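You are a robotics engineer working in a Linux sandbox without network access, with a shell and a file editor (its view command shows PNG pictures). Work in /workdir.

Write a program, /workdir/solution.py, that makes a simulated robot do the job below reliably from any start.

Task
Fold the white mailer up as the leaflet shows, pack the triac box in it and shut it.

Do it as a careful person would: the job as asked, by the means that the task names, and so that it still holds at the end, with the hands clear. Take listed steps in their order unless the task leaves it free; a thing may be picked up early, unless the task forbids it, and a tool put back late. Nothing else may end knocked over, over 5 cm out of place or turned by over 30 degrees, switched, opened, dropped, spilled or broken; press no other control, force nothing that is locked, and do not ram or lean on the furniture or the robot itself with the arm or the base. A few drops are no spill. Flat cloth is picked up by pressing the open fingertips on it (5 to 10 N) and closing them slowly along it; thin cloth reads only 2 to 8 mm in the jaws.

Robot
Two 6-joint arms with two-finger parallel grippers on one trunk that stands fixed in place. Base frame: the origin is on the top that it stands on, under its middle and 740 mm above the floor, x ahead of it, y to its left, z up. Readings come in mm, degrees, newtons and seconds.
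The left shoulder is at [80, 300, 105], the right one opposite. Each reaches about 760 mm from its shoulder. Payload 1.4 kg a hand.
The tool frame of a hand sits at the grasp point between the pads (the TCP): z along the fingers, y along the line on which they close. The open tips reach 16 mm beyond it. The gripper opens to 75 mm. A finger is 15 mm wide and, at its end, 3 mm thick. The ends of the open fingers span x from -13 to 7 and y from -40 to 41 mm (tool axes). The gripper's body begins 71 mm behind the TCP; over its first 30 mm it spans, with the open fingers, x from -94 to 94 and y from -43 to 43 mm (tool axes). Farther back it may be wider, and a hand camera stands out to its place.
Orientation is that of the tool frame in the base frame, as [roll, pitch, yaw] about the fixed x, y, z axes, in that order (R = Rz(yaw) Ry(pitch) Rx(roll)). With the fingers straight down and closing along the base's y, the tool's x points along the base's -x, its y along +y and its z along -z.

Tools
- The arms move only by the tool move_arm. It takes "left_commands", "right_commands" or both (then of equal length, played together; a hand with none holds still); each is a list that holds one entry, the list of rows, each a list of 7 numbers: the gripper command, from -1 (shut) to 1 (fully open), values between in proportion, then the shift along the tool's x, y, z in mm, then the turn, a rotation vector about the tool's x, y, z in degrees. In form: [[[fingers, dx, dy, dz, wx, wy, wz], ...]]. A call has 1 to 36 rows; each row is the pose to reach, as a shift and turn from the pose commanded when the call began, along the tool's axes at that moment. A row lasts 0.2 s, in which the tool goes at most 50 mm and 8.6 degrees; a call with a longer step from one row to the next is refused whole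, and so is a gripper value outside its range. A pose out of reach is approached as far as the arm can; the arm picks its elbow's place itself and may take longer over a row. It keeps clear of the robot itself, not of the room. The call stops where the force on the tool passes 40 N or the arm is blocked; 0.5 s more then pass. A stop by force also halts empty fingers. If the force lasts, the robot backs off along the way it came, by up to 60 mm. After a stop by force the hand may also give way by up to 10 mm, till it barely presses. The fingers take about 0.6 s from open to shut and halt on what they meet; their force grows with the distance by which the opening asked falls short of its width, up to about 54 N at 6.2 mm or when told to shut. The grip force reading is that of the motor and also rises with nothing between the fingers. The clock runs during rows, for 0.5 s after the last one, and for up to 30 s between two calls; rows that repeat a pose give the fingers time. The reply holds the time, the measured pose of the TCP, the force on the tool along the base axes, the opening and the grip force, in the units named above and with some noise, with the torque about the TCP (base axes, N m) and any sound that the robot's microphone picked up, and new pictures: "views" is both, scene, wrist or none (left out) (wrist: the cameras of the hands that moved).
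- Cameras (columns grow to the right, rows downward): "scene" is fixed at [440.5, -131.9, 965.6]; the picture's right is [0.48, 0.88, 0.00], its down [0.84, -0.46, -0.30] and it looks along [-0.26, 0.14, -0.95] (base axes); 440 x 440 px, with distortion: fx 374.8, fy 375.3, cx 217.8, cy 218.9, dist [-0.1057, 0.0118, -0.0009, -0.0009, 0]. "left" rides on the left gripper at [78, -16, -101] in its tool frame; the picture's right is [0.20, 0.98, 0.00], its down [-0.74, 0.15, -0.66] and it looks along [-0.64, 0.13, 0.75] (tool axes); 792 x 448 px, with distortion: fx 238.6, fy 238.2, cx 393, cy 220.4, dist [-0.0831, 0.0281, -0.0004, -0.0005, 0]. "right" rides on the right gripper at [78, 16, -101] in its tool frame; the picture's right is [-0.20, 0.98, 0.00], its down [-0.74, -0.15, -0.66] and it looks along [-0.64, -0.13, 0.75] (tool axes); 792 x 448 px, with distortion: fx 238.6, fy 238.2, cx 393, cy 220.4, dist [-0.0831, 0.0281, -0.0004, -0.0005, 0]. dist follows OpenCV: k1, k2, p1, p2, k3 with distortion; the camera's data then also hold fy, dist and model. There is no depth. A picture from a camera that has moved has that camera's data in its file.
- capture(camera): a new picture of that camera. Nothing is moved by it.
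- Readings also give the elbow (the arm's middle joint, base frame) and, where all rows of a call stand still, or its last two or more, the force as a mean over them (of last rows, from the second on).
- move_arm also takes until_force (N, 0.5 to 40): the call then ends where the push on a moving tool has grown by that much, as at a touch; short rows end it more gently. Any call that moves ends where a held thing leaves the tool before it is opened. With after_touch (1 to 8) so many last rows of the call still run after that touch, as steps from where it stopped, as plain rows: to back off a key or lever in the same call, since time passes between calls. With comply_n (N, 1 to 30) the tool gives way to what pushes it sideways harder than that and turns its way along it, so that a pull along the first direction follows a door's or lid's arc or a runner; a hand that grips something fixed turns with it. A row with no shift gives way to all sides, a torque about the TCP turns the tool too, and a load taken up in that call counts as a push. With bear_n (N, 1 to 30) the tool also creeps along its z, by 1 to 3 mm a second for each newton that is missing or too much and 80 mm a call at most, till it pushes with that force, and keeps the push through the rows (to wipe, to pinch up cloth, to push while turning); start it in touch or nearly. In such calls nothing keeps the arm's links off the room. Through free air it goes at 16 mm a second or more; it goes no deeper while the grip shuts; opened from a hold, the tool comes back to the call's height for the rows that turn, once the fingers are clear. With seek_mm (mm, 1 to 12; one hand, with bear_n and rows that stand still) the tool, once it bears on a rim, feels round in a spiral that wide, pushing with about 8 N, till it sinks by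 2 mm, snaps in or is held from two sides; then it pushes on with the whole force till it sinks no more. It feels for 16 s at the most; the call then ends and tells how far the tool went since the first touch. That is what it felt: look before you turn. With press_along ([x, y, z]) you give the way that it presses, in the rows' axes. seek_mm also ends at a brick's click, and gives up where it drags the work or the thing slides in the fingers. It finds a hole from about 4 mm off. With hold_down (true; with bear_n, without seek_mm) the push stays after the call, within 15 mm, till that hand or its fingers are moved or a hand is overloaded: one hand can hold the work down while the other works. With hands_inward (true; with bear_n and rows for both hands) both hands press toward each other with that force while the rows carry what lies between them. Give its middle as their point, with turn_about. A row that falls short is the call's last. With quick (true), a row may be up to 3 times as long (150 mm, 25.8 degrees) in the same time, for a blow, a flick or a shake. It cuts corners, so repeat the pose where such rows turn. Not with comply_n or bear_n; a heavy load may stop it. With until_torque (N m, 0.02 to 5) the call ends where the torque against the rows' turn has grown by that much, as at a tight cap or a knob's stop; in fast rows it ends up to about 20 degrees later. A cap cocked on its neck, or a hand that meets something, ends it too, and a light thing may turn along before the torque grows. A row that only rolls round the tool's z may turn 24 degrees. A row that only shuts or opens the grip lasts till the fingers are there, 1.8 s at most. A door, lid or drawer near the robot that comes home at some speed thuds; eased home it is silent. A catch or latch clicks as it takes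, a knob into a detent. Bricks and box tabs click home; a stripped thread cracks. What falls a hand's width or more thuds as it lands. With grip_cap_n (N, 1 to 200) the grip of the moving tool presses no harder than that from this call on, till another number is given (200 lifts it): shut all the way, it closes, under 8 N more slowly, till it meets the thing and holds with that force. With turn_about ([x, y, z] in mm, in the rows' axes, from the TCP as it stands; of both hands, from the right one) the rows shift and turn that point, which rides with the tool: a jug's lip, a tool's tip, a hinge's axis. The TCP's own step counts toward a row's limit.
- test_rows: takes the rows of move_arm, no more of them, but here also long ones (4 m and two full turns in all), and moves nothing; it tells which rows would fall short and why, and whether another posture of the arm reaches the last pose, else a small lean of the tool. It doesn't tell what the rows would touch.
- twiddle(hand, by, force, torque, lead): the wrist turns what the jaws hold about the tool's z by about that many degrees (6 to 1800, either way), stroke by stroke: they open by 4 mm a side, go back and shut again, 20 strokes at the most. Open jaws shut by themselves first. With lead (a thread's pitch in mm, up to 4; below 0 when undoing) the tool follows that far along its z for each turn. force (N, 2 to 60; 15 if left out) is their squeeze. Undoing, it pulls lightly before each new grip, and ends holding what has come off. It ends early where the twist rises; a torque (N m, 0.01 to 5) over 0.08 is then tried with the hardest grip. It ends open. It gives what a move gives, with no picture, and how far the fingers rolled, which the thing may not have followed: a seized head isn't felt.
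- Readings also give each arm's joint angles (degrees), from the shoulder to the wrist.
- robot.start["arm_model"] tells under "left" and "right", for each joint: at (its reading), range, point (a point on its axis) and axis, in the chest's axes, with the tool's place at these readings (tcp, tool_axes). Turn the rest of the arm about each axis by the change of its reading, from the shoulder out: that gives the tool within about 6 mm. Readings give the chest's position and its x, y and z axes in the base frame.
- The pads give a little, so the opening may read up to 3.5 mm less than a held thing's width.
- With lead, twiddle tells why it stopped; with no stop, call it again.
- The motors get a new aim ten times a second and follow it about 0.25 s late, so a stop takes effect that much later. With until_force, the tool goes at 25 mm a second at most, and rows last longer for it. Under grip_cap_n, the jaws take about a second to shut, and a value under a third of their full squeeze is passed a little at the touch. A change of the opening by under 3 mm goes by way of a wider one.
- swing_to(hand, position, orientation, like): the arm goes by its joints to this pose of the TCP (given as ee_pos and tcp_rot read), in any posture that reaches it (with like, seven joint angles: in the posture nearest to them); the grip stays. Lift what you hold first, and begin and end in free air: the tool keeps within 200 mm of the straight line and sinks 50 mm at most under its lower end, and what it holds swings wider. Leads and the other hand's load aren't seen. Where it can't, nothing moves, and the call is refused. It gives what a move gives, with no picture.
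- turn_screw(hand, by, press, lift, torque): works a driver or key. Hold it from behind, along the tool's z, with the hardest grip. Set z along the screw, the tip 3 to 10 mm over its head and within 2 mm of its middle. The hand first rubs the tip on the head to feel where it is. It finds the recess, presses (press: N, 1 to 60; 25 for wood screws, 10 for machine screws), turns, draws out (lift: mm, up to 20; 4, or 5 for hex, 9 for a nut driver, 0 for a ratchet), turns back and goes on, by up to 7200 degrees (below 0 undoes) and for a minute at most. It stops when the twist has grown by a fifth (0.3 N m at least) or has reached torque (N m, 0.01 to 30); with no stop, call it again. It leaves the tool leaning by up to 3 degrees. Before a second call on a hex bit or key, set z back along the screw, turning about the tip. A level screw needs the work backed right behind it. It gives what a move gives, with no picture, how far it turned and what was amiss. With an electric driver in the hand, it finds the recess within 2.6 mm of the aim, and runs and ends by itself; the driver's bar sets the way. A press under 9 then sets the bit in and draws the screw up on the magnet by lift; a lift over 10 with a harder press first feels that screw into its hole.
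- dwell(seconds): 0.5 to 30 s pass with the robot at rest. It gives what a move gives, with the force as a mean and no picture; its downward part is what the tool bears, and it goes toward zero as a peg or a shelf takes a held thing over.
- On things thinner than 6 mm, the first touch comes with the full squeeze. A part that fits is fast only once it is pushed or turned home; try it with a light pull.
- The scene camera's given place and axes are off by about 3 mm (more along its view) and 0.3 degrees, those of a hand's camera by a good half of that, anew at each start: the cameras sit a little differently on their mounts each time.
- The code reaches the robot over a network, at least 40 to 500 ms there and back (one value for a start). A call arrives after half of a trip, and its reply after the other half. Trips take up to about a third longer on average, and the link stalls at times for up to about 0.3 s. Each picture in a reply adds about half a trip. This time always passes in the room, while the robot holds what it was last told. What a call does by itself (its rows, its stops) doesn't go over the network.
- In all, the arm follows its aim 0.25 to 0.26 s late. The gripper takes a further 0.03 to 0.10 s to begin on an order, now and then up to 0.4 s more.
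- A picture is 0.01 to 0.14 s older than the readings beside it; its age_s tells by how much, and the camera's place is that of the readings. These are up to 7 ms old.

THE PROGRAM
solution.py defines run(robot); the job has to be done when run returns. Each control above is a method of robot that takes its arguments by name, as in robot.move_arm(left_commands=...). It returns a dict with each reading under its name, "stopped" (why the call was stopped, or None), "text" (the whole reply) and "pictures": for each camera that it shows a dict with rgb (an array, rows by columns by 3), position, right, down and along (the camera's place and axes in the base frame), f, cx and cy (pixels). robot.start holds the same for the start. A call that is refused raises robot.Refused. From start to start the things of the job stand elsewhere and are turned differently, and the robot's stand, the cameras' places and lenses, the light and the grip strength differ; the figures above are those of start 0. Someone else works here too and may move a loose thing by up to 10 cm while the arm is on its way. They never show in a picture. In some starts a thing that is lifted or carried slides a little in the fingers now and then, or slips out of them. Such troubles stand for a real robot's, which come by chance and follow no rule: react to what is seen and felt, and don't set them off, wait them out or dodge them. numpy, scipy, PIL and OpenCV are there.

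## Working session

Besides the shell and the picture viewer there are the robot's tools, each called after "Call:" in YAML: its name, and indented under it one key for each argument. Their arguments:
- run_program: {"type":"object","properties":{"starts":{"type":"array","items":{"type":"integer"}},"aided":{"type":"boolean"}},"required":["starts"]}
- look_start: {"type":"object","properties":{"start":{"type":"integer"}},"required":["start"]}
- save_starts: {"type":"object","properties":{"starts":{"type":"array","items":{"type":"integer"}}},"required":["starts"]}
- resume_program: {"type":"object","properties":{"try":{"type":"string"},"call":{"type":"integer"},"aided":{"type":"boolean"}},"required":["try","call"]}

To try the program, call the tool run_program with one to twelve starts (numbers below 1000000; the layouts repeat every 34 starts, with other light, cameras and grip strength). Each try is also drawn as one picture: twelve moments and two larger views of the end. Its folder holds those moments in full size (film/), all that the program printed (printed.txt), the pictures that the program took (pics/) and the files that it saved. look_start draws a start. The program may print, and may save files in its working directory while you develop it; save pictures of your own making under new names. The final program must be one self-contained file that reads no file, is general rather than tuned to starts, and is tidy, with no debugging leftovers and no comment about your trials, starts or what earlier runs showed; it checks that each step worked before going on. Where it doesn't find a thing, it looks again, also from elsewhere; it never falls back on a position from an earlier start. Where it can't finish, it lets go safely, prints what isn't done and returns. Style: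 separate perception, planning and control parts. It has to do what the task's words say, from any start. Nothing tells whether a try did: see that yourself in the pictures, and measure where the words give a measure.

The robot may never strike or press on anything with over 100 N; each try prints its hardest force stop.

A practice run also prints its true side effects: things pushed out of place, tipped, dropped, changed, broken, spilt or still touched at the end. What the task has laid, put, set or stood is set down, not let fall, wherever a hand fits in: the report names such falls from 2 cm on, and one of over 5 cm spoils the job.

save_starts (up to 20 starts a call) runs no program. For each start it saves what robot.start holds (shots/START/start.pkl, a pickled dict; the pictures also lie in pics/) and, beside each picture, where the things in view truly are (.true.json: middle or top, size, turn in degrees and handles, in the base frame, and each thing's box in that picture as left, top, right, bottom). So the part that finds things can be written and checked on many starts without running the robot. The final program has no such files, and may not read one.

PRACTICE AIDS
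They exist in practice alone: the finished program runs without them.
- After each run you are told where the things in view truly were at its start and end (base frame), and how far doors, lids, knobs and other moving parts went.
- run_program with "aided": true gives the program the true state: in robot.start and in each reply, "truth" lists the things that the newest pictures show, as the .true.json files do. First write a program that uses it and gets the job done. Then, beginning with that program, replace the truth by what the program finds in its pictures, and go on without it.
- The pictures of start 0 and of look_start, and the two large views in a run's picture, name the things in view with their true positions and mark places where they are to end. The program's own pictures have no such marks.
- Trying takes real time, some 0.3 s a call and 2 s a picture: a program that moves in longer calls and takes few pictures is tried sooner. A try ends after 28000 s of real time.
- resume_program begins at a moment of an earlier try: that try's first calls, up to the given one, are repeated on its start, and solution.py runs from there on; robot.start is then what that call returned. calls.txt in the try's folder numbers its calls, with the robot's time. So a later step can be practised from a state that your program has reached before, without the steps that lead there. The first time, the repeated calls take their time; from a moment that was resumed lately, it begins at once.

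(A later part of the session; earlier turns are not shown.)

```bash
cd /workdir && cat dev/harness.py dev/dry2.py dev/key.py dev/ed.py o
```

```text
"""Dev only: logs, records and checkpoints round the solution's classes."""
import sys,os,glob,pickle,time,inspect,traceback
import numpy as np
NAME={'floor':'M','front':'F','back':'B','lid':'L','flap':'T'}
for s in ('left','right'):
    for n,k in (('front ear','fe'),('back ear','be'),('outer wall','o'),('wall top','t'),('inner wall','i'),('wing','w')): NAME[s+' '+n]=s[0]+k
TRUE={'front':'front wall','back':'back wall','flap':'tuck flap','left wing':'left lid wing','right wing':'right lid wing'}
def truth_of(r,old=None):
    T={t['name']:t for t in r.get('truth',[])};out=dict(old or {});out['fresh']=set()
    for n in NAME:
        t=T.get('white mailer '+TRUE.get(n,n))
        if t: out[n]=t['now'];out['fresh'].add(n)
    m=T.get('white mailer')
    if m:
        A=[(0,0)];B=[m['centre'][:2]] if m['size'][2]<5 else [];A=A[:len(B)]
        for k,p in (('front wall',(0,-51.5)),('back wall',(0,51.5)),('left outer wall',(-88.1,0)),('right outer wall',(88.1,0))):
            if 'white mailer '+k in T: A.append(p);B.append(T['white mailer '+k]['pivot'][:2])
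        if not A: A=[(0,0)];B=[m['centre'][:2]]
        A=np.array(A,float);B=np.array(B,float);a=A-A.mean(0);b=B-B.mean(0);y0=np.radians(m['yaw'])
        y=np.arctan2((a[:,0]*b[:,1]-a[:,1]*b[:,0]).sum()+1e4*np.sin(y0),(a*b).sum()+1e4*np.cos(y0));c,s=np.cos(y),np.sin(y)
        out['place']=np.r_[B.mean(0)-np.array([[c,-s],[s,c]])@A.mean(0),np.degrees(y)];out['tilt']=m['tilt'];out['fresh'].add('place')
    if 'triac box' in T: out['triac']=T['triac box'];out['fresh'].add('triac')
    return out
def signature(r): return [r['clock'],*r['left_ee_pos'],*r['right_ee_pos']]
def ints(v): return ','.join(str(int(round(x))) for x in v)
def install(S,robot,resume=None,stop=None,verbose=range(20),quiet=()):
    out=open('out.txt','w',buffering=1);st=dict(n=0,truth={},ops=[],step='',seen={},depth=0,pics=0)
    def say(*a): print(*a,file=out)
    S.print=say
    class R:
        Refused=robot.Refused;start=robot.start
        def __getattr__(s,k):
            def f(**kw):
                r=getattr(robot,k)(**kw);st['n']+=1;st['truth']=truth_of(r,st['truth']);st['sig']=signature(r) if 'left_ee_pos' in r else st.get('sig')
                open('replies.txt','a').write('#%d %s %s %s\n'%(st['n'],st['step'],k,r.get('text','')))
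                for l in r.get('text','').split('\n'):
                    if 'out of reach' in l or l.startswith('heard') or l.startswith('stopped'): say('  !#%d'%st['n'],l.replace('approached as far as the arm can','')[:150])
                return r
            return f
    job=S.Job(R());first=0;st['truth']=truth_of(robot.start)
    if not resume and robot.start['clock']>1:
        best=None
        for f in glob.glob('/workdir/runs/*/ck??.pkl'):
            d=pickle.load(open(f,'rb'))
            if 'sig' in d:
                e=np.abs(np.subtract(d['sig'],signature(robot.start))).sum()
                if best is None or e<best[0]: best=e,f
        say('resumed',best[1].split('/')[-2],round(best[0],1));resume=best[1]
    if resume:
        f=resume if isinstance(resume,str) else glob.glob('/workdir/runs/%03d_*%s'%(resume[0],resume[2] if len(resume)>2 else ''))[0]+'/ck%02d.pkl'%resume[1]
        d=pickle.load(open(f,'rb'));first=int(f[-6:-4])
        job.tracker.__dict__.update(d['tracker']);job.arms.__dict__.update(d['arms']);job.__dict__.update(d['job']);st['n']=d['n'];st['truth']=truth_of(robot.start,d['truth'])
    tr=job.tracker;ops=st['ops'];ops.append(('state',pickle.dumps({k:v for k,v in tr.__dict__.items() if k!='fit'})))
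    def changes():
        t=st['truth'];s=''
        for n,k in NAME.items():
            if n in t and abs(t[n]-st['seen'].get(n,0))>1.5: s+=' %s%d'%(k,round(t[n]));st['seen'][n]=t[n]
        if 'place' in t and (abs(t['place']-st['seen'].get('place',0)).max()>2.5 or t['tilt']>3): s+=' @%s t%d'%(ints(t['place']),t['tilt']);st['seen']['place']=t['place']
        return s
    def wrap_op(name):
        f=getattr(S.Tracker,name)
        def g(self,*a,**k):
            def rel():
                v=a[0];return S.apply(S.invert(self.mailer())@S.posture(v.camera,v.joints+self.joint_error(v.camera)).tool,S.TIP) if name=='update' and v.camera else 0
            st['depth']+=1;r0=name=='update' and rel()
            try: r=f(self,*a,**k)
            finally: st['depth']-=1
            if st['depth']: return r
            if name=='view':
                ops.append((name,(a[0],{k:v for k,v in a[1].items() if k!='rgb'},*a[2:]),st['n'],dict(st['truth']),st['step']))
                import cv2;os.makedirs('views',exist_ok=True);cv2.imwrite('views/%03d.png'%st['n'],a[1]['rgb'][:,:,::-1])
            elif name=='update':
                ops.append((name,k.get('search',False),r));t=st['truth'];fit=getattr(self,'fit',(0,0,0));self.fit=(0,0,0)
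                s=' #%d %s%s %s %d/%d/%d'%(st['n'],'SRL'[a[0].camera],'?' if k.get('search') else '','ok' if r else 'NO',fit[0],100*fit[1],100*fit[2])
                if a[0].camera and r: s+=' d%d'%np.linalg.norm(rel()-r0)
                if 'place' in t['fresh']: e=self.place()-t['place'];e[2]=S.wrapped(e[2]);s+=' e'+ints(e)
                elif 'place' not in t:
                    s+=' @'+ints(self.place())
                    for n,v in self.angles().items():
                        if abs(v-st['seen'].get(n,0))>3: s+=' %s%d'%(NAME[n],round(v));st['seen'][n]=v
                s+=''.join(' %s%+d'%(NAME[n],round(v-t[n]))+'?'*int(self.spreads()[n]>10) for n,v in self.angles().items() if n in t['fresh'] and abs(v-t[n])>5)
                if not (quiet and st['step'] in quiet) or not r: say(s,'|'+changes())
            else: ops.append((name,a,k))
            return r
        setattr(tr,name,g.__get__(tr))
    for n in ('expect_fold','expect_place','loosen','follow_arm','view','update'): wrap_op(n)
    move=job.arms.move
    def logged(side,targets,**k):
        try: move(side,targets,**k)
        finally:
            if st['step'] in verbose:
                t=targets[-1];m=np.array([side,1,1]);Fi=S.invert(job.frame());p=S.apply(Fi@job.arms.tool(side),t.tip);r=job.arms.reply
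                who=[f.function for f in inspect.stack()[1:4] if f.function not in ('go','<lambda>')][0]
                say('   %s#%d %s %s e%s F%s w%d'%(who[:9],st['n'],'.RL'[side],ints(p*m),ints((p-S.apply(Fi@t.tool,t.tip))*m),ints(m*(Fi[:3,:3]@r[S.HAND[side]+'_force'])),job.arms.width(side))+changes())
    job.arms.move=logged
    see=job.see_triac
    def see_logged(cam,guess,reach,*a):
        ops.append(('triac',guess,reach));r=see(cam,guess,reach,*a);t=st['truth'].get('triac')
        say(' #%d triac'%st['n'],'SRL'[cam],r and ints(job.triac),t and ints([*t['centre'],t['yaw']]));return r
    job.see_triac=see_logged
    fe=job.find_edge
    def fe_logged():
        e=fe();say(' edge',e);return e
    job.find_edge=fe_logged
    steps=job.steps();attempt=job.attempt
    def att(name,step):
        i=[n for n,_ in steps].index(name)
        if i<first: return True
        st['step']=i
        pickle.dump(dict(sig=st.get('sig') or signature(robot.start),n=st['n'],truth=st['truth'],tracker={k:v for k,v in tr.__dict__.items() if not callable(v) and k!='fit'},arms={k:v for k,v in job.arms.__dict__.items() if k in('command','opening','adrift')},
                         job={k:v for k,v in job.__dict__.items() if k not in('tracker','arms') and not callable(v)}),open('ck%02d.pkl'%i,'wb'))
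        pickle.dump(ops,open('ops.pkl','wb'))
        if stop is not None and i>stop: return False
        say('%d %s #%d %s'%(i,name,st['n'],time.strftime('%H:%M')),changes())
        return attempt(name,step)
    job.attempt=att;job.log=say;job.st=st
    return job
def run(S,robot,tries=None,**k):
    job=install(S,robot,**k)
    if tries: job.TRIES=tries
    try: job.run()
    except Exception: job.log(traceback.format_exc()[-900:])
    finally:
        pickle.dump(job.st['ops'],open('ops.pkl','wb'));t=job.st['truth'];job.log('end #%d'%job.st['n'],time.strftime('%H:%M'),'err',*[ints(10*job.tracker.mean[job.tracker.OFFSET[s]]) for s in (-1,1)])
import time,sys,os,json,pickle,inspect,re; sys.path.insert(0,'/workdir/dev')
import build; S=build.load(); from sol import *
import geo,harness,base
EDGE={n:345 for n in range(34)}
EDGE.update({n:295 for n in (4,9,11,12,18,21,25,26,28,30)});EDGE.update({n:390 for n in (3,5,13,22)})
class Dry:
    class Refused(Exception): pass
    def __init__(s,n):
        s.start=pickle.load(open(f'/workdir/shots/{n}/start.pkl','rb'));T={}
        for c in ('scene','left','right'): T.update({t['name']:t for t in json.load(open(f'/workdir/shots/{n}/pics/000_{c}.true.json'))['things']})
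        s.truth=T;s.T={h:base.read(s.start,h) for h in HAND.values()};s.w={h:75 for h in s.T};s.n=0;s.rows=0
    def rep(s):
        r=dict(s.start);s.n+=1;r['text']='heard: click'
        for h in s.T: r[h+'_ee_pos']=s.T[h][:3,3];r[h+'_tcp_rot']=Rotation.from_matrix(s.T[h][:3,:3]).as_euler('xyz',degrees=True);r[h+'_grip_width']=max(s.w[h],50 if s.cap==20 and s.job.angle('outer wall',1 if h=='right' else -1)%80<11 and s.step in(1,9) else 2)
        return r
    cap=200
    def move_arm(s,**k):
        s.cap=k.get('grip_cap_n',s.cap)
        for h in s.T:
            if h+'_commands' in k:
                rows=np.array(k[h+'_commands'][0]);T0=s.T[h];prev=np.eye(4);s.rows+=len(rows)
                for i,r in enumerate(rows):
                    D=pose(turned(r[4:]),r[1:4]);assert np.linalg.norm(D[:3,3]-prev[:3,3])<50 and np.linalg.norm(turn_between(prev,D))<8.6;prev=D
                    s.T[h]=T0@D;s.w[h]=(r[0]+1)*37.5
                    if i%2==0 or i==len(rows)-1: s.check(h)
        return s.rep()
    def dwell(s,seconds): return s.rep()
    def check(s,h):
        st=[];f=sys._getframe(2)
        while f: st.append(f.f_code.co_name);f=f.f_back
        who=[f for f in st if f not in ('send','play','move','go','glide','grip','<lambda>','approach','travel','rest')][0];side=1 if h=='right' else -1
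        if 'glide' in st: who='~'+who
        T=s.true[h]=s.T[h] if 'glide' in st or not s.force else s.goal
        tr=s.job.tracker;out=[]
        q=joints_for(side,s.T[h]);mm=np.minimum(q-JOINT_LOW,JOINT_HIGH-q)
        if mm.min()<5: out.append(('J%d'%(mm.argmin()+1),mm.min()))
        arm=posture(side,joints_for(side,T));C=apply(T,cloud(side,round(s.w[h]/10)*10));tip=apply(invert(T),C)[:,2]>-8
        y=max(C[:,1].max(),arm.points[2:5,1].max()+40)
        if y>s.wall: out.append(('wall',s.wall-y))
        x=min((C[:,0]+.25*C[:,2]).min(),arm.points[2,0]+60)
        if x<-75: out.append(('leaflet',x+75))
        on=C[(C[:,0]<s.edge+5)&~tip]
        if len(on) and on[:,2].min()<8: out.append(('table',on[:,2].min()))
        for tag,TT,To in (('',T,s.true),('c',s.T[h],s.T))[:1+s.force]:
            cam=apply(TT,[85,16*side,-110.]);d=np.linalg.norm(cam-[70,-300*side,np.clip(cam[2],0,130)])
            if d<100: out.append((tag+'cam',d))
            CC=apply(TT,cloud(side,round(s.w[h]/10)*10));d=geo.POSTT.query(CC,distance_upper_bound=25)[0].min()
            if d<(12 if tag else 20): out.append((tag+'post',d))
            o=HAND[-side];d=tree(-side,round(s.w[o]/10)*10).query(apply(invert(To[o]),CC),distance_upper_bound=25)[0].min()
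            if d<20: out.append((tag+'hands',d))
        if 'glide' in st or who in FREE and not s.force:
            PP=panel_poses(tr.angles());M=tr.mailer();L=apply(invert(M),C);L=L[(abs(L[:,0])<200)&(abs(L[:,1])<250)&(L[:,2]<210)]
            for n in NAMES if len(L) else ():
                d=geo.panel_dist(harness.NAME[n].replace('M','base'),PP[n],L)
                if d<(7 if 'glide' in st else 3): out.append((harness.NAME[n],d))
        if s.job.triac is not None and s.step<9 and who not in('pick_triac','park_triac'):
            d=np.linalg.norm(np.maximum(abs(apply(invert(on_table(*s.job.triac)),C))-[50,26,28],0),axis=1).min()
            if d<8: out.append(('triac',d))
        for k,v in out:
            k=(s.step,who,h[0]+'.'+k)
            if k not in s.found or v<s.found[k][0]: s.found[k]=(v,'%s %d'%(k[2],v)+('@'+harness.ints(s.job.tip(side,TIP,T)) if WHERE else ''))
from functools import lru_cache
from scipy.spatial import cKDTree
WHERE=os.environ.get('W')
@lru_cache(None)
def cloud(side,w): return np.concatenate([geo.surf(V,6 if n=='tip' else 12) for n,V in geo.hand_parts(HAND[side],w)[0]])
@lru_cache(None)
def tree(side,w): return cKDTree(cloud(side,w))
FREE=('raise_front_wall','let_go','pack')
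def dry(n,steps=range(14),edge=None):
    rb=Dry(n);job=rb.job=Job(rb);tr=job.tracker;rb.found={};rb.true=dict(rb.T);rb.force=False;m=rb.truth['white mailer'];b=rb.truth.get('triac box')
    rb.wall=b['centre'][1]+170 if b['centre'][1]>300 else 416;rb.edge=edge or EDGE[n]
    job.locate=lambda:None;tr.mean[:3]=[*m['centre'][:2],m['yaw']];S.sag=lambda side,q:0*q
    job.look=lambda *a,**k:True;ex=tr.expect_fold;tr.expect_fold=lambda n,a,s:ex(n,{86:88,80:88}.get(a,a),min(s,1))
    def fe():
        list(job.tour(LEFT,table_spots((280,400),(-120,220)),1))
        job.rest(LEFT);return edge or EDGE[n]
    job.find_edge=fe
    def see(*a):
        if job.triac is None: job.triac=np.array([*b['centre'][:2],b['yaw']],float)
        return True
    job.see_triac=see;job.tip=lambda side,tip=TIP,T=None:apply(invert(job.frame())@(rb.goal if T is None else T),np.multiply(tip,(1,side,1)))*(side,1,1)
    dt=S.detour
    def dlog(side,a,b,o):
        t=time.time();r=dt(side,a,b,o)
        if not r and not glide_is_free(side,a,b,o): rb.found[(rb.step,"NOWAY",rb.n)]=(0,harness.ints(job.tip(side,TIP,posture(side,b).tool)))
        if r and 0: rb.found[(rb.step,"via",rb.n)]=(0,"%d %.1fs"%(len(r),time.time()-t))
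        return r
    S.detour=dlog
    mv=job.arms.move;last={-1:False,1:False}
    def move(side,ts,**k):
        for t in ts:
            rb.force=bool(np.any(t.force)) or last[side];last[side]=bool(np.any(t.force));rb.goal=t.tool;mv(side,[t],**k)
        rb.force=False
    job.arms.move=move
    for i,(name,f) in enumerate(job.steps()):
        if i>max(steps): break
        rb.step=i
        if i not in steps: rb.check=lambda h:None
        elif 'check' in rb.__dict__: del rb.check;rb.true=dict(rb.T)
        try: f()
        except Setback as e: rb.found[(i,'SETBACK','')]=(0,str(e));break
    print(n,'calls',rb.n,'rows',rb.rows,'; '.join('%d %s %s'%(k[0],k[1][:10],v[1]) for k,v in rb.found.items()),flush=True)
if __name__=='__main__':
    for n in eval(sys.argv[1]): dry(n,eval(sys.argv[2]) if len(sys.argv)>2 else range(14))
import sys; sys.path.insert(0,'/workdir/dev')
from dry2 import *
def ev(side,place,key,ang={},w=0,quarter=0):
    M=on_table(*place);t=target_of(key,M@on_table(0,0,quarter),side);q=joints_for(side,t.tool);arm=posture(side,q);C=apply(t.tool,cloud(side,w))
    cam=apply(t.tool,[85,16*side,-110.]);PP=panel_poses(ang);L=apply(invert(M),C)
    d=sorted((round(geo.panel_dist(harness.NAME[n].replace('M','base'),PP[n],L)),harness.NAME[n]) for n in NAMES)[:2]
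    return 'y%d cam%d J%d post%d %s'%(abs(arm.points[2,1])+40,np.linalg.norm(cam-[70,-300*side,np.clip(cam[2],0,130)]),np.minimum(q-JOINT_LOW,JOINT_HIGH-q).min(),geo.POSTT.query(C)[0].min(),' '.join('%s%d'%(b,a) for a,b in d))
BOX={'front':90,'back':88,'lid':0}
for s in ('left ','right '): BOX.update({s+'front ear':90,s+'back ear':90,s+'outer wall':90,s+'wall top':85,s+'inner wall':95})
WINGS={**BOX,'left wing':100,'right wing':100}
P1,P2,P3,P4,P5=['/workdir/src/'+f for f in ('p1_geometry.py','p2_perception.py','p3_planning.py','p4_control.py','p5_job.py')]
def sub(f,a,b,n=1):
    s=open(f).read(); assert s.count(a)>=1,(f,a); assert n==0 or s.count(a)==n,(f,a,s.count(a)); open(f,'w').write(s.replace(a,b))
def cut(f,a,b,new):
    s=open(f).read();assert s.count(a)==1,(a,s.count(a));i=s.index(a);j=s.index(b,i) if b else len(s);open(f,'w').write(s[:i]+new+s[j:])
#!/usr/bin/env python
"""o [run] [suffix] [steps in full, e.g. 3,4 | last] [steps with looks]"""
import sys,glob,re,time
a=sys.argv[1:]+['']*4
run=int(a[0]) if a[0].strip('-') else max(int(d.split('/')[-1].split('_')[0]) for d in glob.glob('/workdir/runs/*_*'))
print(time.strftime('%H:%M'))
for d in sorted(glob.glob('/workdir/runs/%03d_*%s'%(run,a[1].strip('-')))):
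    print('==',d.split('/')[-1]);L=open(d+'/out.txt').read().split('\n');step=-1
    last=max([int(l.split()[0]) for l in L if re.match(r'\d+ ',l)] or [0])
    full=[last] if a[2]=='last' else [int(x) for x in a[2].split(',') if x.strip('-')];looks=full+[int(x) for x in a[3].split(',') if x]
    line=''
    for l in L:
        if re.match(r'\d+ ',l):
            step=int(l.split()[0]);m=re.match(r'\d+ .* (#\d+) (\d\d:\d\d)(.*)',l)
            if line: print(line)
            line='%d%s%s'%(step,m[1],m[3]);state={}
            if step in looks: print(line);line=''
            continue
        if l.startswith('   '):
            if step in full: print(re.sub(r'^ +(\w{4})\w*',r' \1',l))
            elif step>=0:
                ch=re.search(r' w\d+( .*)',l)
                if ch and step not in looks:
                    for t in re.findall(r' (@\S+ t\d+|[A-Za-z]+-?\d+)',ch[1]):
                        k=re.match(r'@|[A-Za-z]+',t)[0];line=re.sub(r' %s'%(r'@\S+ t\d+' if k=='@' else k+r'-?\d+(?= |$)'),'',line)+' '+t
        elif l.startswith(' #'):
            if step in looks: print(l.rstrip('| '))
            elif ' NO ' in l and step>0: line+=' NO'+l.split()[0]
            elif re.search(r' d(\d\d+)',l) and step>0: line+=' (%s%s)'%(l.split()[0],re.search(r' d\d+',l)[0])
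            if step not in looks and '|' in l:
                for t in re.findall(r' (@\S+ t\d+|[A-Za-z]+-?\d+)',l.split('|')[1]):
                    k=re.match(r'@|[A-Za-z]+',t)[0];line=re.sub(r' %s'%(r'@\S+ t\d+' if k=='@' else k+r'-?\d+(?= |$)'),'',line)+' '+t
        elif l.startswith('  !') and step not in looks: line+=' '+re.sub(r'\(1 is at the shoulder\)|hand ','',l.strip())[:70 if 'stopped' in l else 26]
        elif l.startswith(' edge'): line+=l
        elif l.strip():
            if line: print(line);line=''
            print(re.sub(r'(Not done: [^;]*).*',r'\1',l))
    if line: print(line)
    p=open(d+'/printed.txt').read() if glob.glob(d+'/printed.txt') else ''
    if 'Traceback' in p: print(p[-500:])
```

```bash
cd /workdir && ls runs | tail -12; grep -h -o "[^.;]*leant[^.;]*" runs/050_*/replies.txt | sed 's/[0-9]\+/N/g' | sort | uniq -c; grep -h "hardest press" runs/050_*/replies.txt | sed 's/[0-9.]\+/N/g' | sort | uniq -c | head; for d in runs/050_*; do echo $d; awk '/^#/{c=$1" "$2" "$3} /leant/{print c, $0}' $d/replies.txt | cut -c1-150; done
```

```text
048_start37
048_start4
048_start6
048_start9
050_start13
050_start22
050_start27
050_start33
050_start37
050_start4
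050_start6
050_start9
     16 the left forearm leant on something, up to N N
      5 the right forearm leant on something, up to N N
    472 hardest press of base, trunk or arm so far: N N
runs/050_start13
#172 5 move_arm the left forearm leant on something, up to 22 N
#175 5 move_arm the left forearm leant on something, up to 40 N
#176 5 move_arm the left forearm leant on something, up to 39 N
#238 6 move_arm the left forearm leant on something, up to 7 N
#328 8 move_arm the right forearm leant on something, up to 4 N
runs/050_start22
#193 5 move_arm the left forearm leant on something, up to 12 N
#196 5 move_arm the left forearm leant on something, up to 39 N
#260 6 move_arm the left forearm leant on something, up to 10 N
#343 8 move_arm the right forearm leant on something, up to 5 N
runs/050_start27
#201 6 move_arm the left forearm leant on something, up to 9 N
#285 8 move_arm the right forearm leant on something, up to 6 N
runs/050_start33
#276 8 move_arm the right forearm leant on something, up to 7 N
runs/050_start37
runs/050_start4
#192 6 move_arm the left forearm leant on something, up to 7 N
#193 6 move_arm the left forearm leant on something, up to 4 N
#218 7 move_arm the left forearm leant on something, up to 13 N
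#220 7 move_arm the left forearm leant on something, up to 9 N
#287 9 move_arm the left forearm leant on something, up to 10 N
#288 9 move_arm the left forearm leant on something, up to 10 N
runs/050_start6
#195 6 move_arm the left forearm leant on something, up to 4 N
#278 8 move_arm the right forearm leant on something, up to 7 N
runs/050_start9
#322 9 move_arm the left forearm leant on something, up to 21 N
```

```bash
cd /workdir && awk '/^#200 /,/^#202 /' runs/050_start27/replies.txt | cut -c1-260 | head -70; sed -n '/^6 /,/^7 /p' runs/050_start27/out.txt
```

```text
#200 6 move_arm clock: 530.1
left_ee_pos: [235.4, 19.1, 35.1]
left_tcp_rot: [174.3, 36.1, 176.0]
left_force: [-1.2, 0.6, 0.1]
left_mean force: [0.01, 1.31, -0.37]
left_torque: [-0.01, 0.02, -0.02]
left_grip_width: 25.0
left_grasp_force: 0.0
left_joint angles: [69.0, 10.3, 0.0, 116.2, 42.4, 124.9, 63.3]
left_elbow: [86.5, 237.9, 364.1]
right_ee_pos: [205.5, -89.1, 43.2]
right_tcp_rot: [-176.7, 40.5, -88.2]
right_force: [-0.1, 0.2, 8.8]
right_mean force: [0.14, -0.27, 9.14]
right_torque: [-0.02, 0.06, -0.03]
right_grip_width: 2.4
right_grasp_force: 59.9
right_joint angles: [44.6, -22.8, 0.0, 147.0, 23.3, 64.1, -38.3]
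right_elbow: [1.0, -354.3, 345.9]
left joints allow a turn about the tool's z of: [30.0, -50.0]
chest position: [-0.1, -0.1, 105.0]
chest axes: [[1.0, 0.0, 0.0001], [0.0, 1.0, 0.0], [-0.0001, 0.0, 1.0]]
#201 6 move_arm clock: 531.8
left_ee_pos: [234.8, 22.8, 36.2]
left_tcp_rot: [170.8, 35.7, 175.0]
left_force: [0.8, 4.9, 0.1]
left_mean force: [0.49, 4.4, 0.0]
left_torque: [-0.52, 0.15, 0.07]
left_grip_width: 14.3
left_grasp_force: 17.0
left_joint angles: [69.3, 12.1, 0.0, 113.7, 46.7, 126.0, 64.9]
left_elbow: [90.2, 228.8, 365.0]
right_ee_pos: [205.4, -89.1, 43.1]
right_tcp_rot: [-176.7, 40.6, -88.2]
right_force: [0.3, -2.8, 11.7]
right_mean force: [-0.13, -2.15, 9.23]
right_torque: [0.22, 0.05, -0.06]
right_grip_width: 2.4
right_grasp_force: 60.0
right_joint angles: [44.6, -22.8, 0.0, 147.0, 23.3, 64.0, -38.3]
right_elbow: [1.0, -354.3, 345.9]
left joints allow a turn about the tool's z of: [20.0, -50.0]
the left forearm leant on something, up to 9 N
chest position: [-0.1, -0.1, 105.0]
chest axes: [[1.0, 0.0, 0.0001], [0.0, 1.0, -0.0001], [-0.0001, 0.0001, 1.0]]
heard: click
#202 6 move_arm clock: 534.3
6 fold the left side wall #172 07:18 
 #174 L ok 196/79/0 d1 e-9,2,0 |
 #177 L ok 146/68/0 d3 e-9,3,0 |
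   move_hold#178 R 41,-52,35 e2,1,-3 F-1,0,-1 w2 F87 ro2 @260,-46,-91 t5
   get_under#179 L 178,0,5 e4,0,-2 F2,2,0 w0 lo2 @259,-50,-91 t4
   get_under#180 L 177,1,11 e3,1,-5 F1,0,-2 w0 lo5 lt2 li2 @259,-50,-91 t4
   move_hold#181 R 42,-55,26 e3,-2,1 F4,-1,1 w2 F90 B87 lo9 lt5 li4
   move_hold#182 R 39,-54,28 e0,-1,2 F1,0,11 w2
 #183 L ok 190/74/0 d4 e-11,1,0 |
   raise_sid#184 L 173,-3,28 e4,4,-3 F3,1,-1 w0 lo13 lt12 li11
   raise_sid#185 L 147,-5,64 e-2,2,3 F2,1,0 w0 F92 lo42 lt8 li7
   raise_sid#186 L 119,-7,84 e-3,0,4 F1,2,0 w0 F90 lo65
   raise_sid#187 L 86,-9,92 e-3,-2,4 F0,0,0 w26 lo90 lt6 li5
   raise_sid#188 L 64,-9,87 e-2,-2,6 F2,1,2 w54 lt28 li14
   roll_side#189 L 53,-9,73 e-2,-2,4 F0,1,3 w63 lbe91 lt55
   roll_side#190 L 55,-11,47 e5,-4,-8 F0,0,1 w55 lt94 li11
   roll_side#191 L 54,-10,38 e3,-3,-3 F0,-1,3 w46 lt99 li22
   roll_side#192 L 58,-9,30 e4,-2,-2 F0,0,2 w37 li40
   roll_side#193 L 59,-8,27 e0,-1,1 F0,1,1 w31 li46
   roll_side#194 L 63,-8,23 e-2,-1,1 F0,-2,1 w28 li56
   roll_side#195 L 82,-8,26 e0,-1,5 F-1,-1,3 w19 lfe95 lbe94 lt75 li92
   roll_side#196 L 86,-7,24 e2,0,2 F-4,-1,2 w9 lfe90 lbe90 lt72 li108
   roll_side#197 L 85,-7,23 e1,0,1 F1,-1,1 w8 lt75 li105
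   roll_side#198 L 81,-6,25 e-3,1,7 F2,-1,19 w8
   roll_side#199 L 86,-7,24 e1,0,6 F0,0,3 w8
   roll_side#200 L 82,-8,20 e3,-1,-1 F1,-1,0 w25 lt78 li101
  !#201 heard: click
   roll_side#201 L 86,-9,22 e4,-2,1 F5,1,0 w14
   roll_side#202 L 86,-6,22 e2,1,0 F-3,0,1 w10 lt77 li102
   roll_side#203 L 84,-8,22 e0,-1,0 F2,0,-1 w9
   roll_side#204 L 81,-6,23 e-4,1,5 F1,0,19 w9
   roll_side#205 L 86,-7,22 e1,0,4 F-1,0,3 w9
   roll_side#207 L 130,-21,98 e0,-1,-2 F0,-1,-2 w26
 #209 L ok 94/90/0 d1 e-10,1,0 |
 #211 L ok 180/80/0 d1 e-10,1,0 |
 #213 L ok 154/80/0 d0 e-10,1,0 |
7 fold the right ears in #213 07:21 
```

```bash
cd /workdir && awk '/^#321 /,/^#324 /' runs/050_start9/replies.txt | grep -v "chest\|mean force\|grasp_force\|right_" | cut -c1-260 | head -70; sed -n '/^9 /,/^10 /p' runs/050_start9/out.txt | head -30; ls runs/050_start9 runs/050_start9/film; grep -n "^32[0-4]" runs/050_start9/calls.txt | cut -c1-300
```

```text
#321 9 move_arm clock: 811.4
left_ee_pos: [341.8, 285.0, 146.8]
left_tcp_rot: [-178.8, 10.2, 178.7]
left_force: [-0.7, 0.0, -1.1]
left_torque: [-0.01, -0.03, 0.01]
left_grip_width: 74.9
left_joint angles: [2.3, 2.5, 0.0, 96.2, 71.1, 89.0, 1.0]
left_elbow: [93.0, 300.7, 368.8]
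right joints allow a turn about the tool's z of: [120.0, -120.0]
#322 9 move_arm clock: 815.5
left_ee_pos: [100.6, 506.5, 108.9]
left_tcp_rot: [-179.1, 1.5, -87.8]
left_force: [0.1, -0.7, 0.6]
left_torque: [0.02, -0.02, -0.05]
left_grip_width: 74.9
left_joint angles: [-81.6, -5.4, 0.0, 113.2, 70.6, 89.4, 10.7]
left_elbow: [57.9, 295.4, 367.0]
left joints allow a turn about the tool's z of: [140.0, -110.0]
the left forearm leant on something, up to 21 N
stops so far: 1
stopped in row 16 (left hand): the arm was blocked; the commanded pose is now the measured one
#323 9 move_arm clock: 816.3
left_ee_pos: [100.5, 506.7, 108.8]
left_tcp_rot: [-179.1, 1.5, -87.7]
left_force: [-0.3, 0.3, -0.5]
left_torque: [0.01, 0.03, 0.0]
left_grip_width: 74.9
left_joint angles: [-81.6, -5.4, 0.0, 113.2, 70.6, 89.4, 10.7]
left_elbow: [57.9, 295.4, 367.0]
left joints allow a turn about the tool's z of: [140.0, -110.0]
stops so far: 1
#324 9 move_arm clock: 817.7
9 pack the triac box #314 07:29 
   move_hold#315 L 41,-48,26 e1,0,0 F0,0,1 w2
   release#317 L 47,-49,72 e2,-1,-4 F1,-1,-1 w19
 #319 L ok 89/75/0 d4 e-4,3,-1 lbe-8 rbe-5 |
  !#322 stopped in row 16 (left hand): the arm was blocked; the commanded pose is now the measured one
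Setback at 'pack the triac box': stopped in row 16 (left hand): the arm was blocked; the commanded pose is now the measured one
   let_go#325 L 455,-141,138 e1,0,-2 F-3,1,-1 w74
 #333 L ok 209/80/1 d8 e3,4,0 lbe-8 rbe-6 |
 #337 R ok 162/65/0 d5 e0,2,0 lbe-8 rbe-6 |
 #343 triac L 38,482,114 44,480,14,-67
   pick_tria#344 L 436,-197,10 e1,-1,1 F2,-1,0 w75
   pack#347 L 173,-24,16 e3,-2,-2 F0,0,-1 w52
   pack#348 L -1,-13,59 e-1,-3,1 F1,-2,-1 w52 @237,45,-92 t0
   pack#349 L -1,-8,11 e-1,-2,-1 F-1,-1,3 w52
   pack#350 L 0,-6,11 e0,0,-1 F-1,0,0 w60 F87 B90 L-1
   pack#351 L 126,-23,85 e-4,2,0 F-3,0,1 w60
10 bend the left wing #351 07:31 
runs/050_start9:
calls.txt
ck00.pkl
ck01.pkl
ck02.pkl
ck03.pkl
ck04.pkl
ck05.pkl
ck06.pkl
ck07.pkl
ck08.pkl
ck09.pkl
ck10.pkl
ck11.pkl
ck12.pkl
ck13.pkl
film
film.png
ops.pkl
out.txt
pics
printed.txt
replies.txt
solution.py
views

runs/050_start9/film:
00_0s.png
01_42s.png
02_84s.png
03_129s.png
04_194s.png
05_290s.png
06_408s.png
07_568s.png
08_789s.png
09_924s.png
10_1085s.png
11_1211s.png
320:320 808.3 s move_arm
321:321 811.4 s move_arm
322:322 815.5 s move_arm
323:323 816.3 s move_arm
324:324 817.7 s move_arm
```

View /workdir/runs/050_start9/film/08_789s.png

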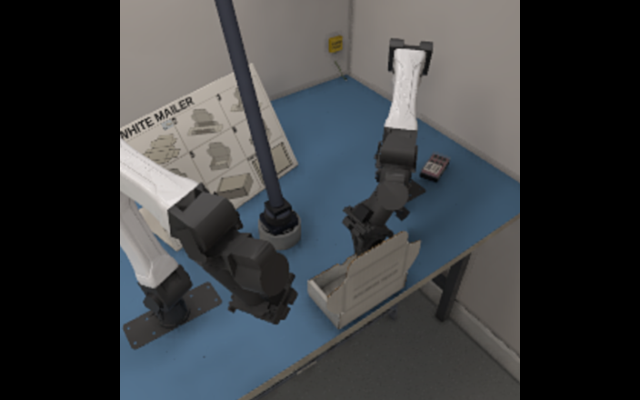

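```bash
cd /workdir && ls runs/050_start9/views | tr '\n' ' '; grep "triac" runs/050_start9/out.txt | head
```

```text
001.png 004.png 006.png 008.png 010.png 013.png 015.png 017.png 019.png 022.png 024.png 026.png 028.png 031.png 033.png 035.png 037.png 039.png 042.png 048.png 051.png 053.png 056.png 058.png 061.png 065.png 069.png 089.png 092.png 097.png 101.png 121.png 123.png 126.png 130.png 145.png 148.png 156.png 158.png 163.png 165.png 171.png 173.png 175.png 177.png 183.png 185.png 191.png 193.png 196.png 202.png 222.png 224.png 229.png 231.png 239.png 241.png 246.png 248.png 254.png 256.png 258.png 260.png 262.png 268.png 270.png 276.png 278.png 281.png 287.png 307.png 309.png 311.png 314.png 319.png 333.png 337.png 343.png 354.png 356.png 361.png 374.png 376.png 378.png 380.png 384.png 389.png 402.png 404.png 406.png 408.png 410.png 414.png 416.png 421.png 434.png 438.png 442.png 444.png 449.png 458.png 461.png 463.png 465.png 468.png 474.png 496.png  #24 triac S -219,168,156 44,480,14,-67
 #26 triac L False 44,480,14,-67
 #28 triac L False 44,480,14,-67
 #31 triac L False 44,480,14,-67
 #33 triac L False 44,480,14,-67
 #35 triac L False 44,480,14,-67
 #37 triac L 41,484,114 44,480,14,-67
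 #39 triac L 40,492,112 44,480,14,-67
9 pack the triac box #314 07:29 
Setback at 'pack the triac box': stopped in row 16 (left hand): the arm was blocked; the commanded pose is now the measured one
```

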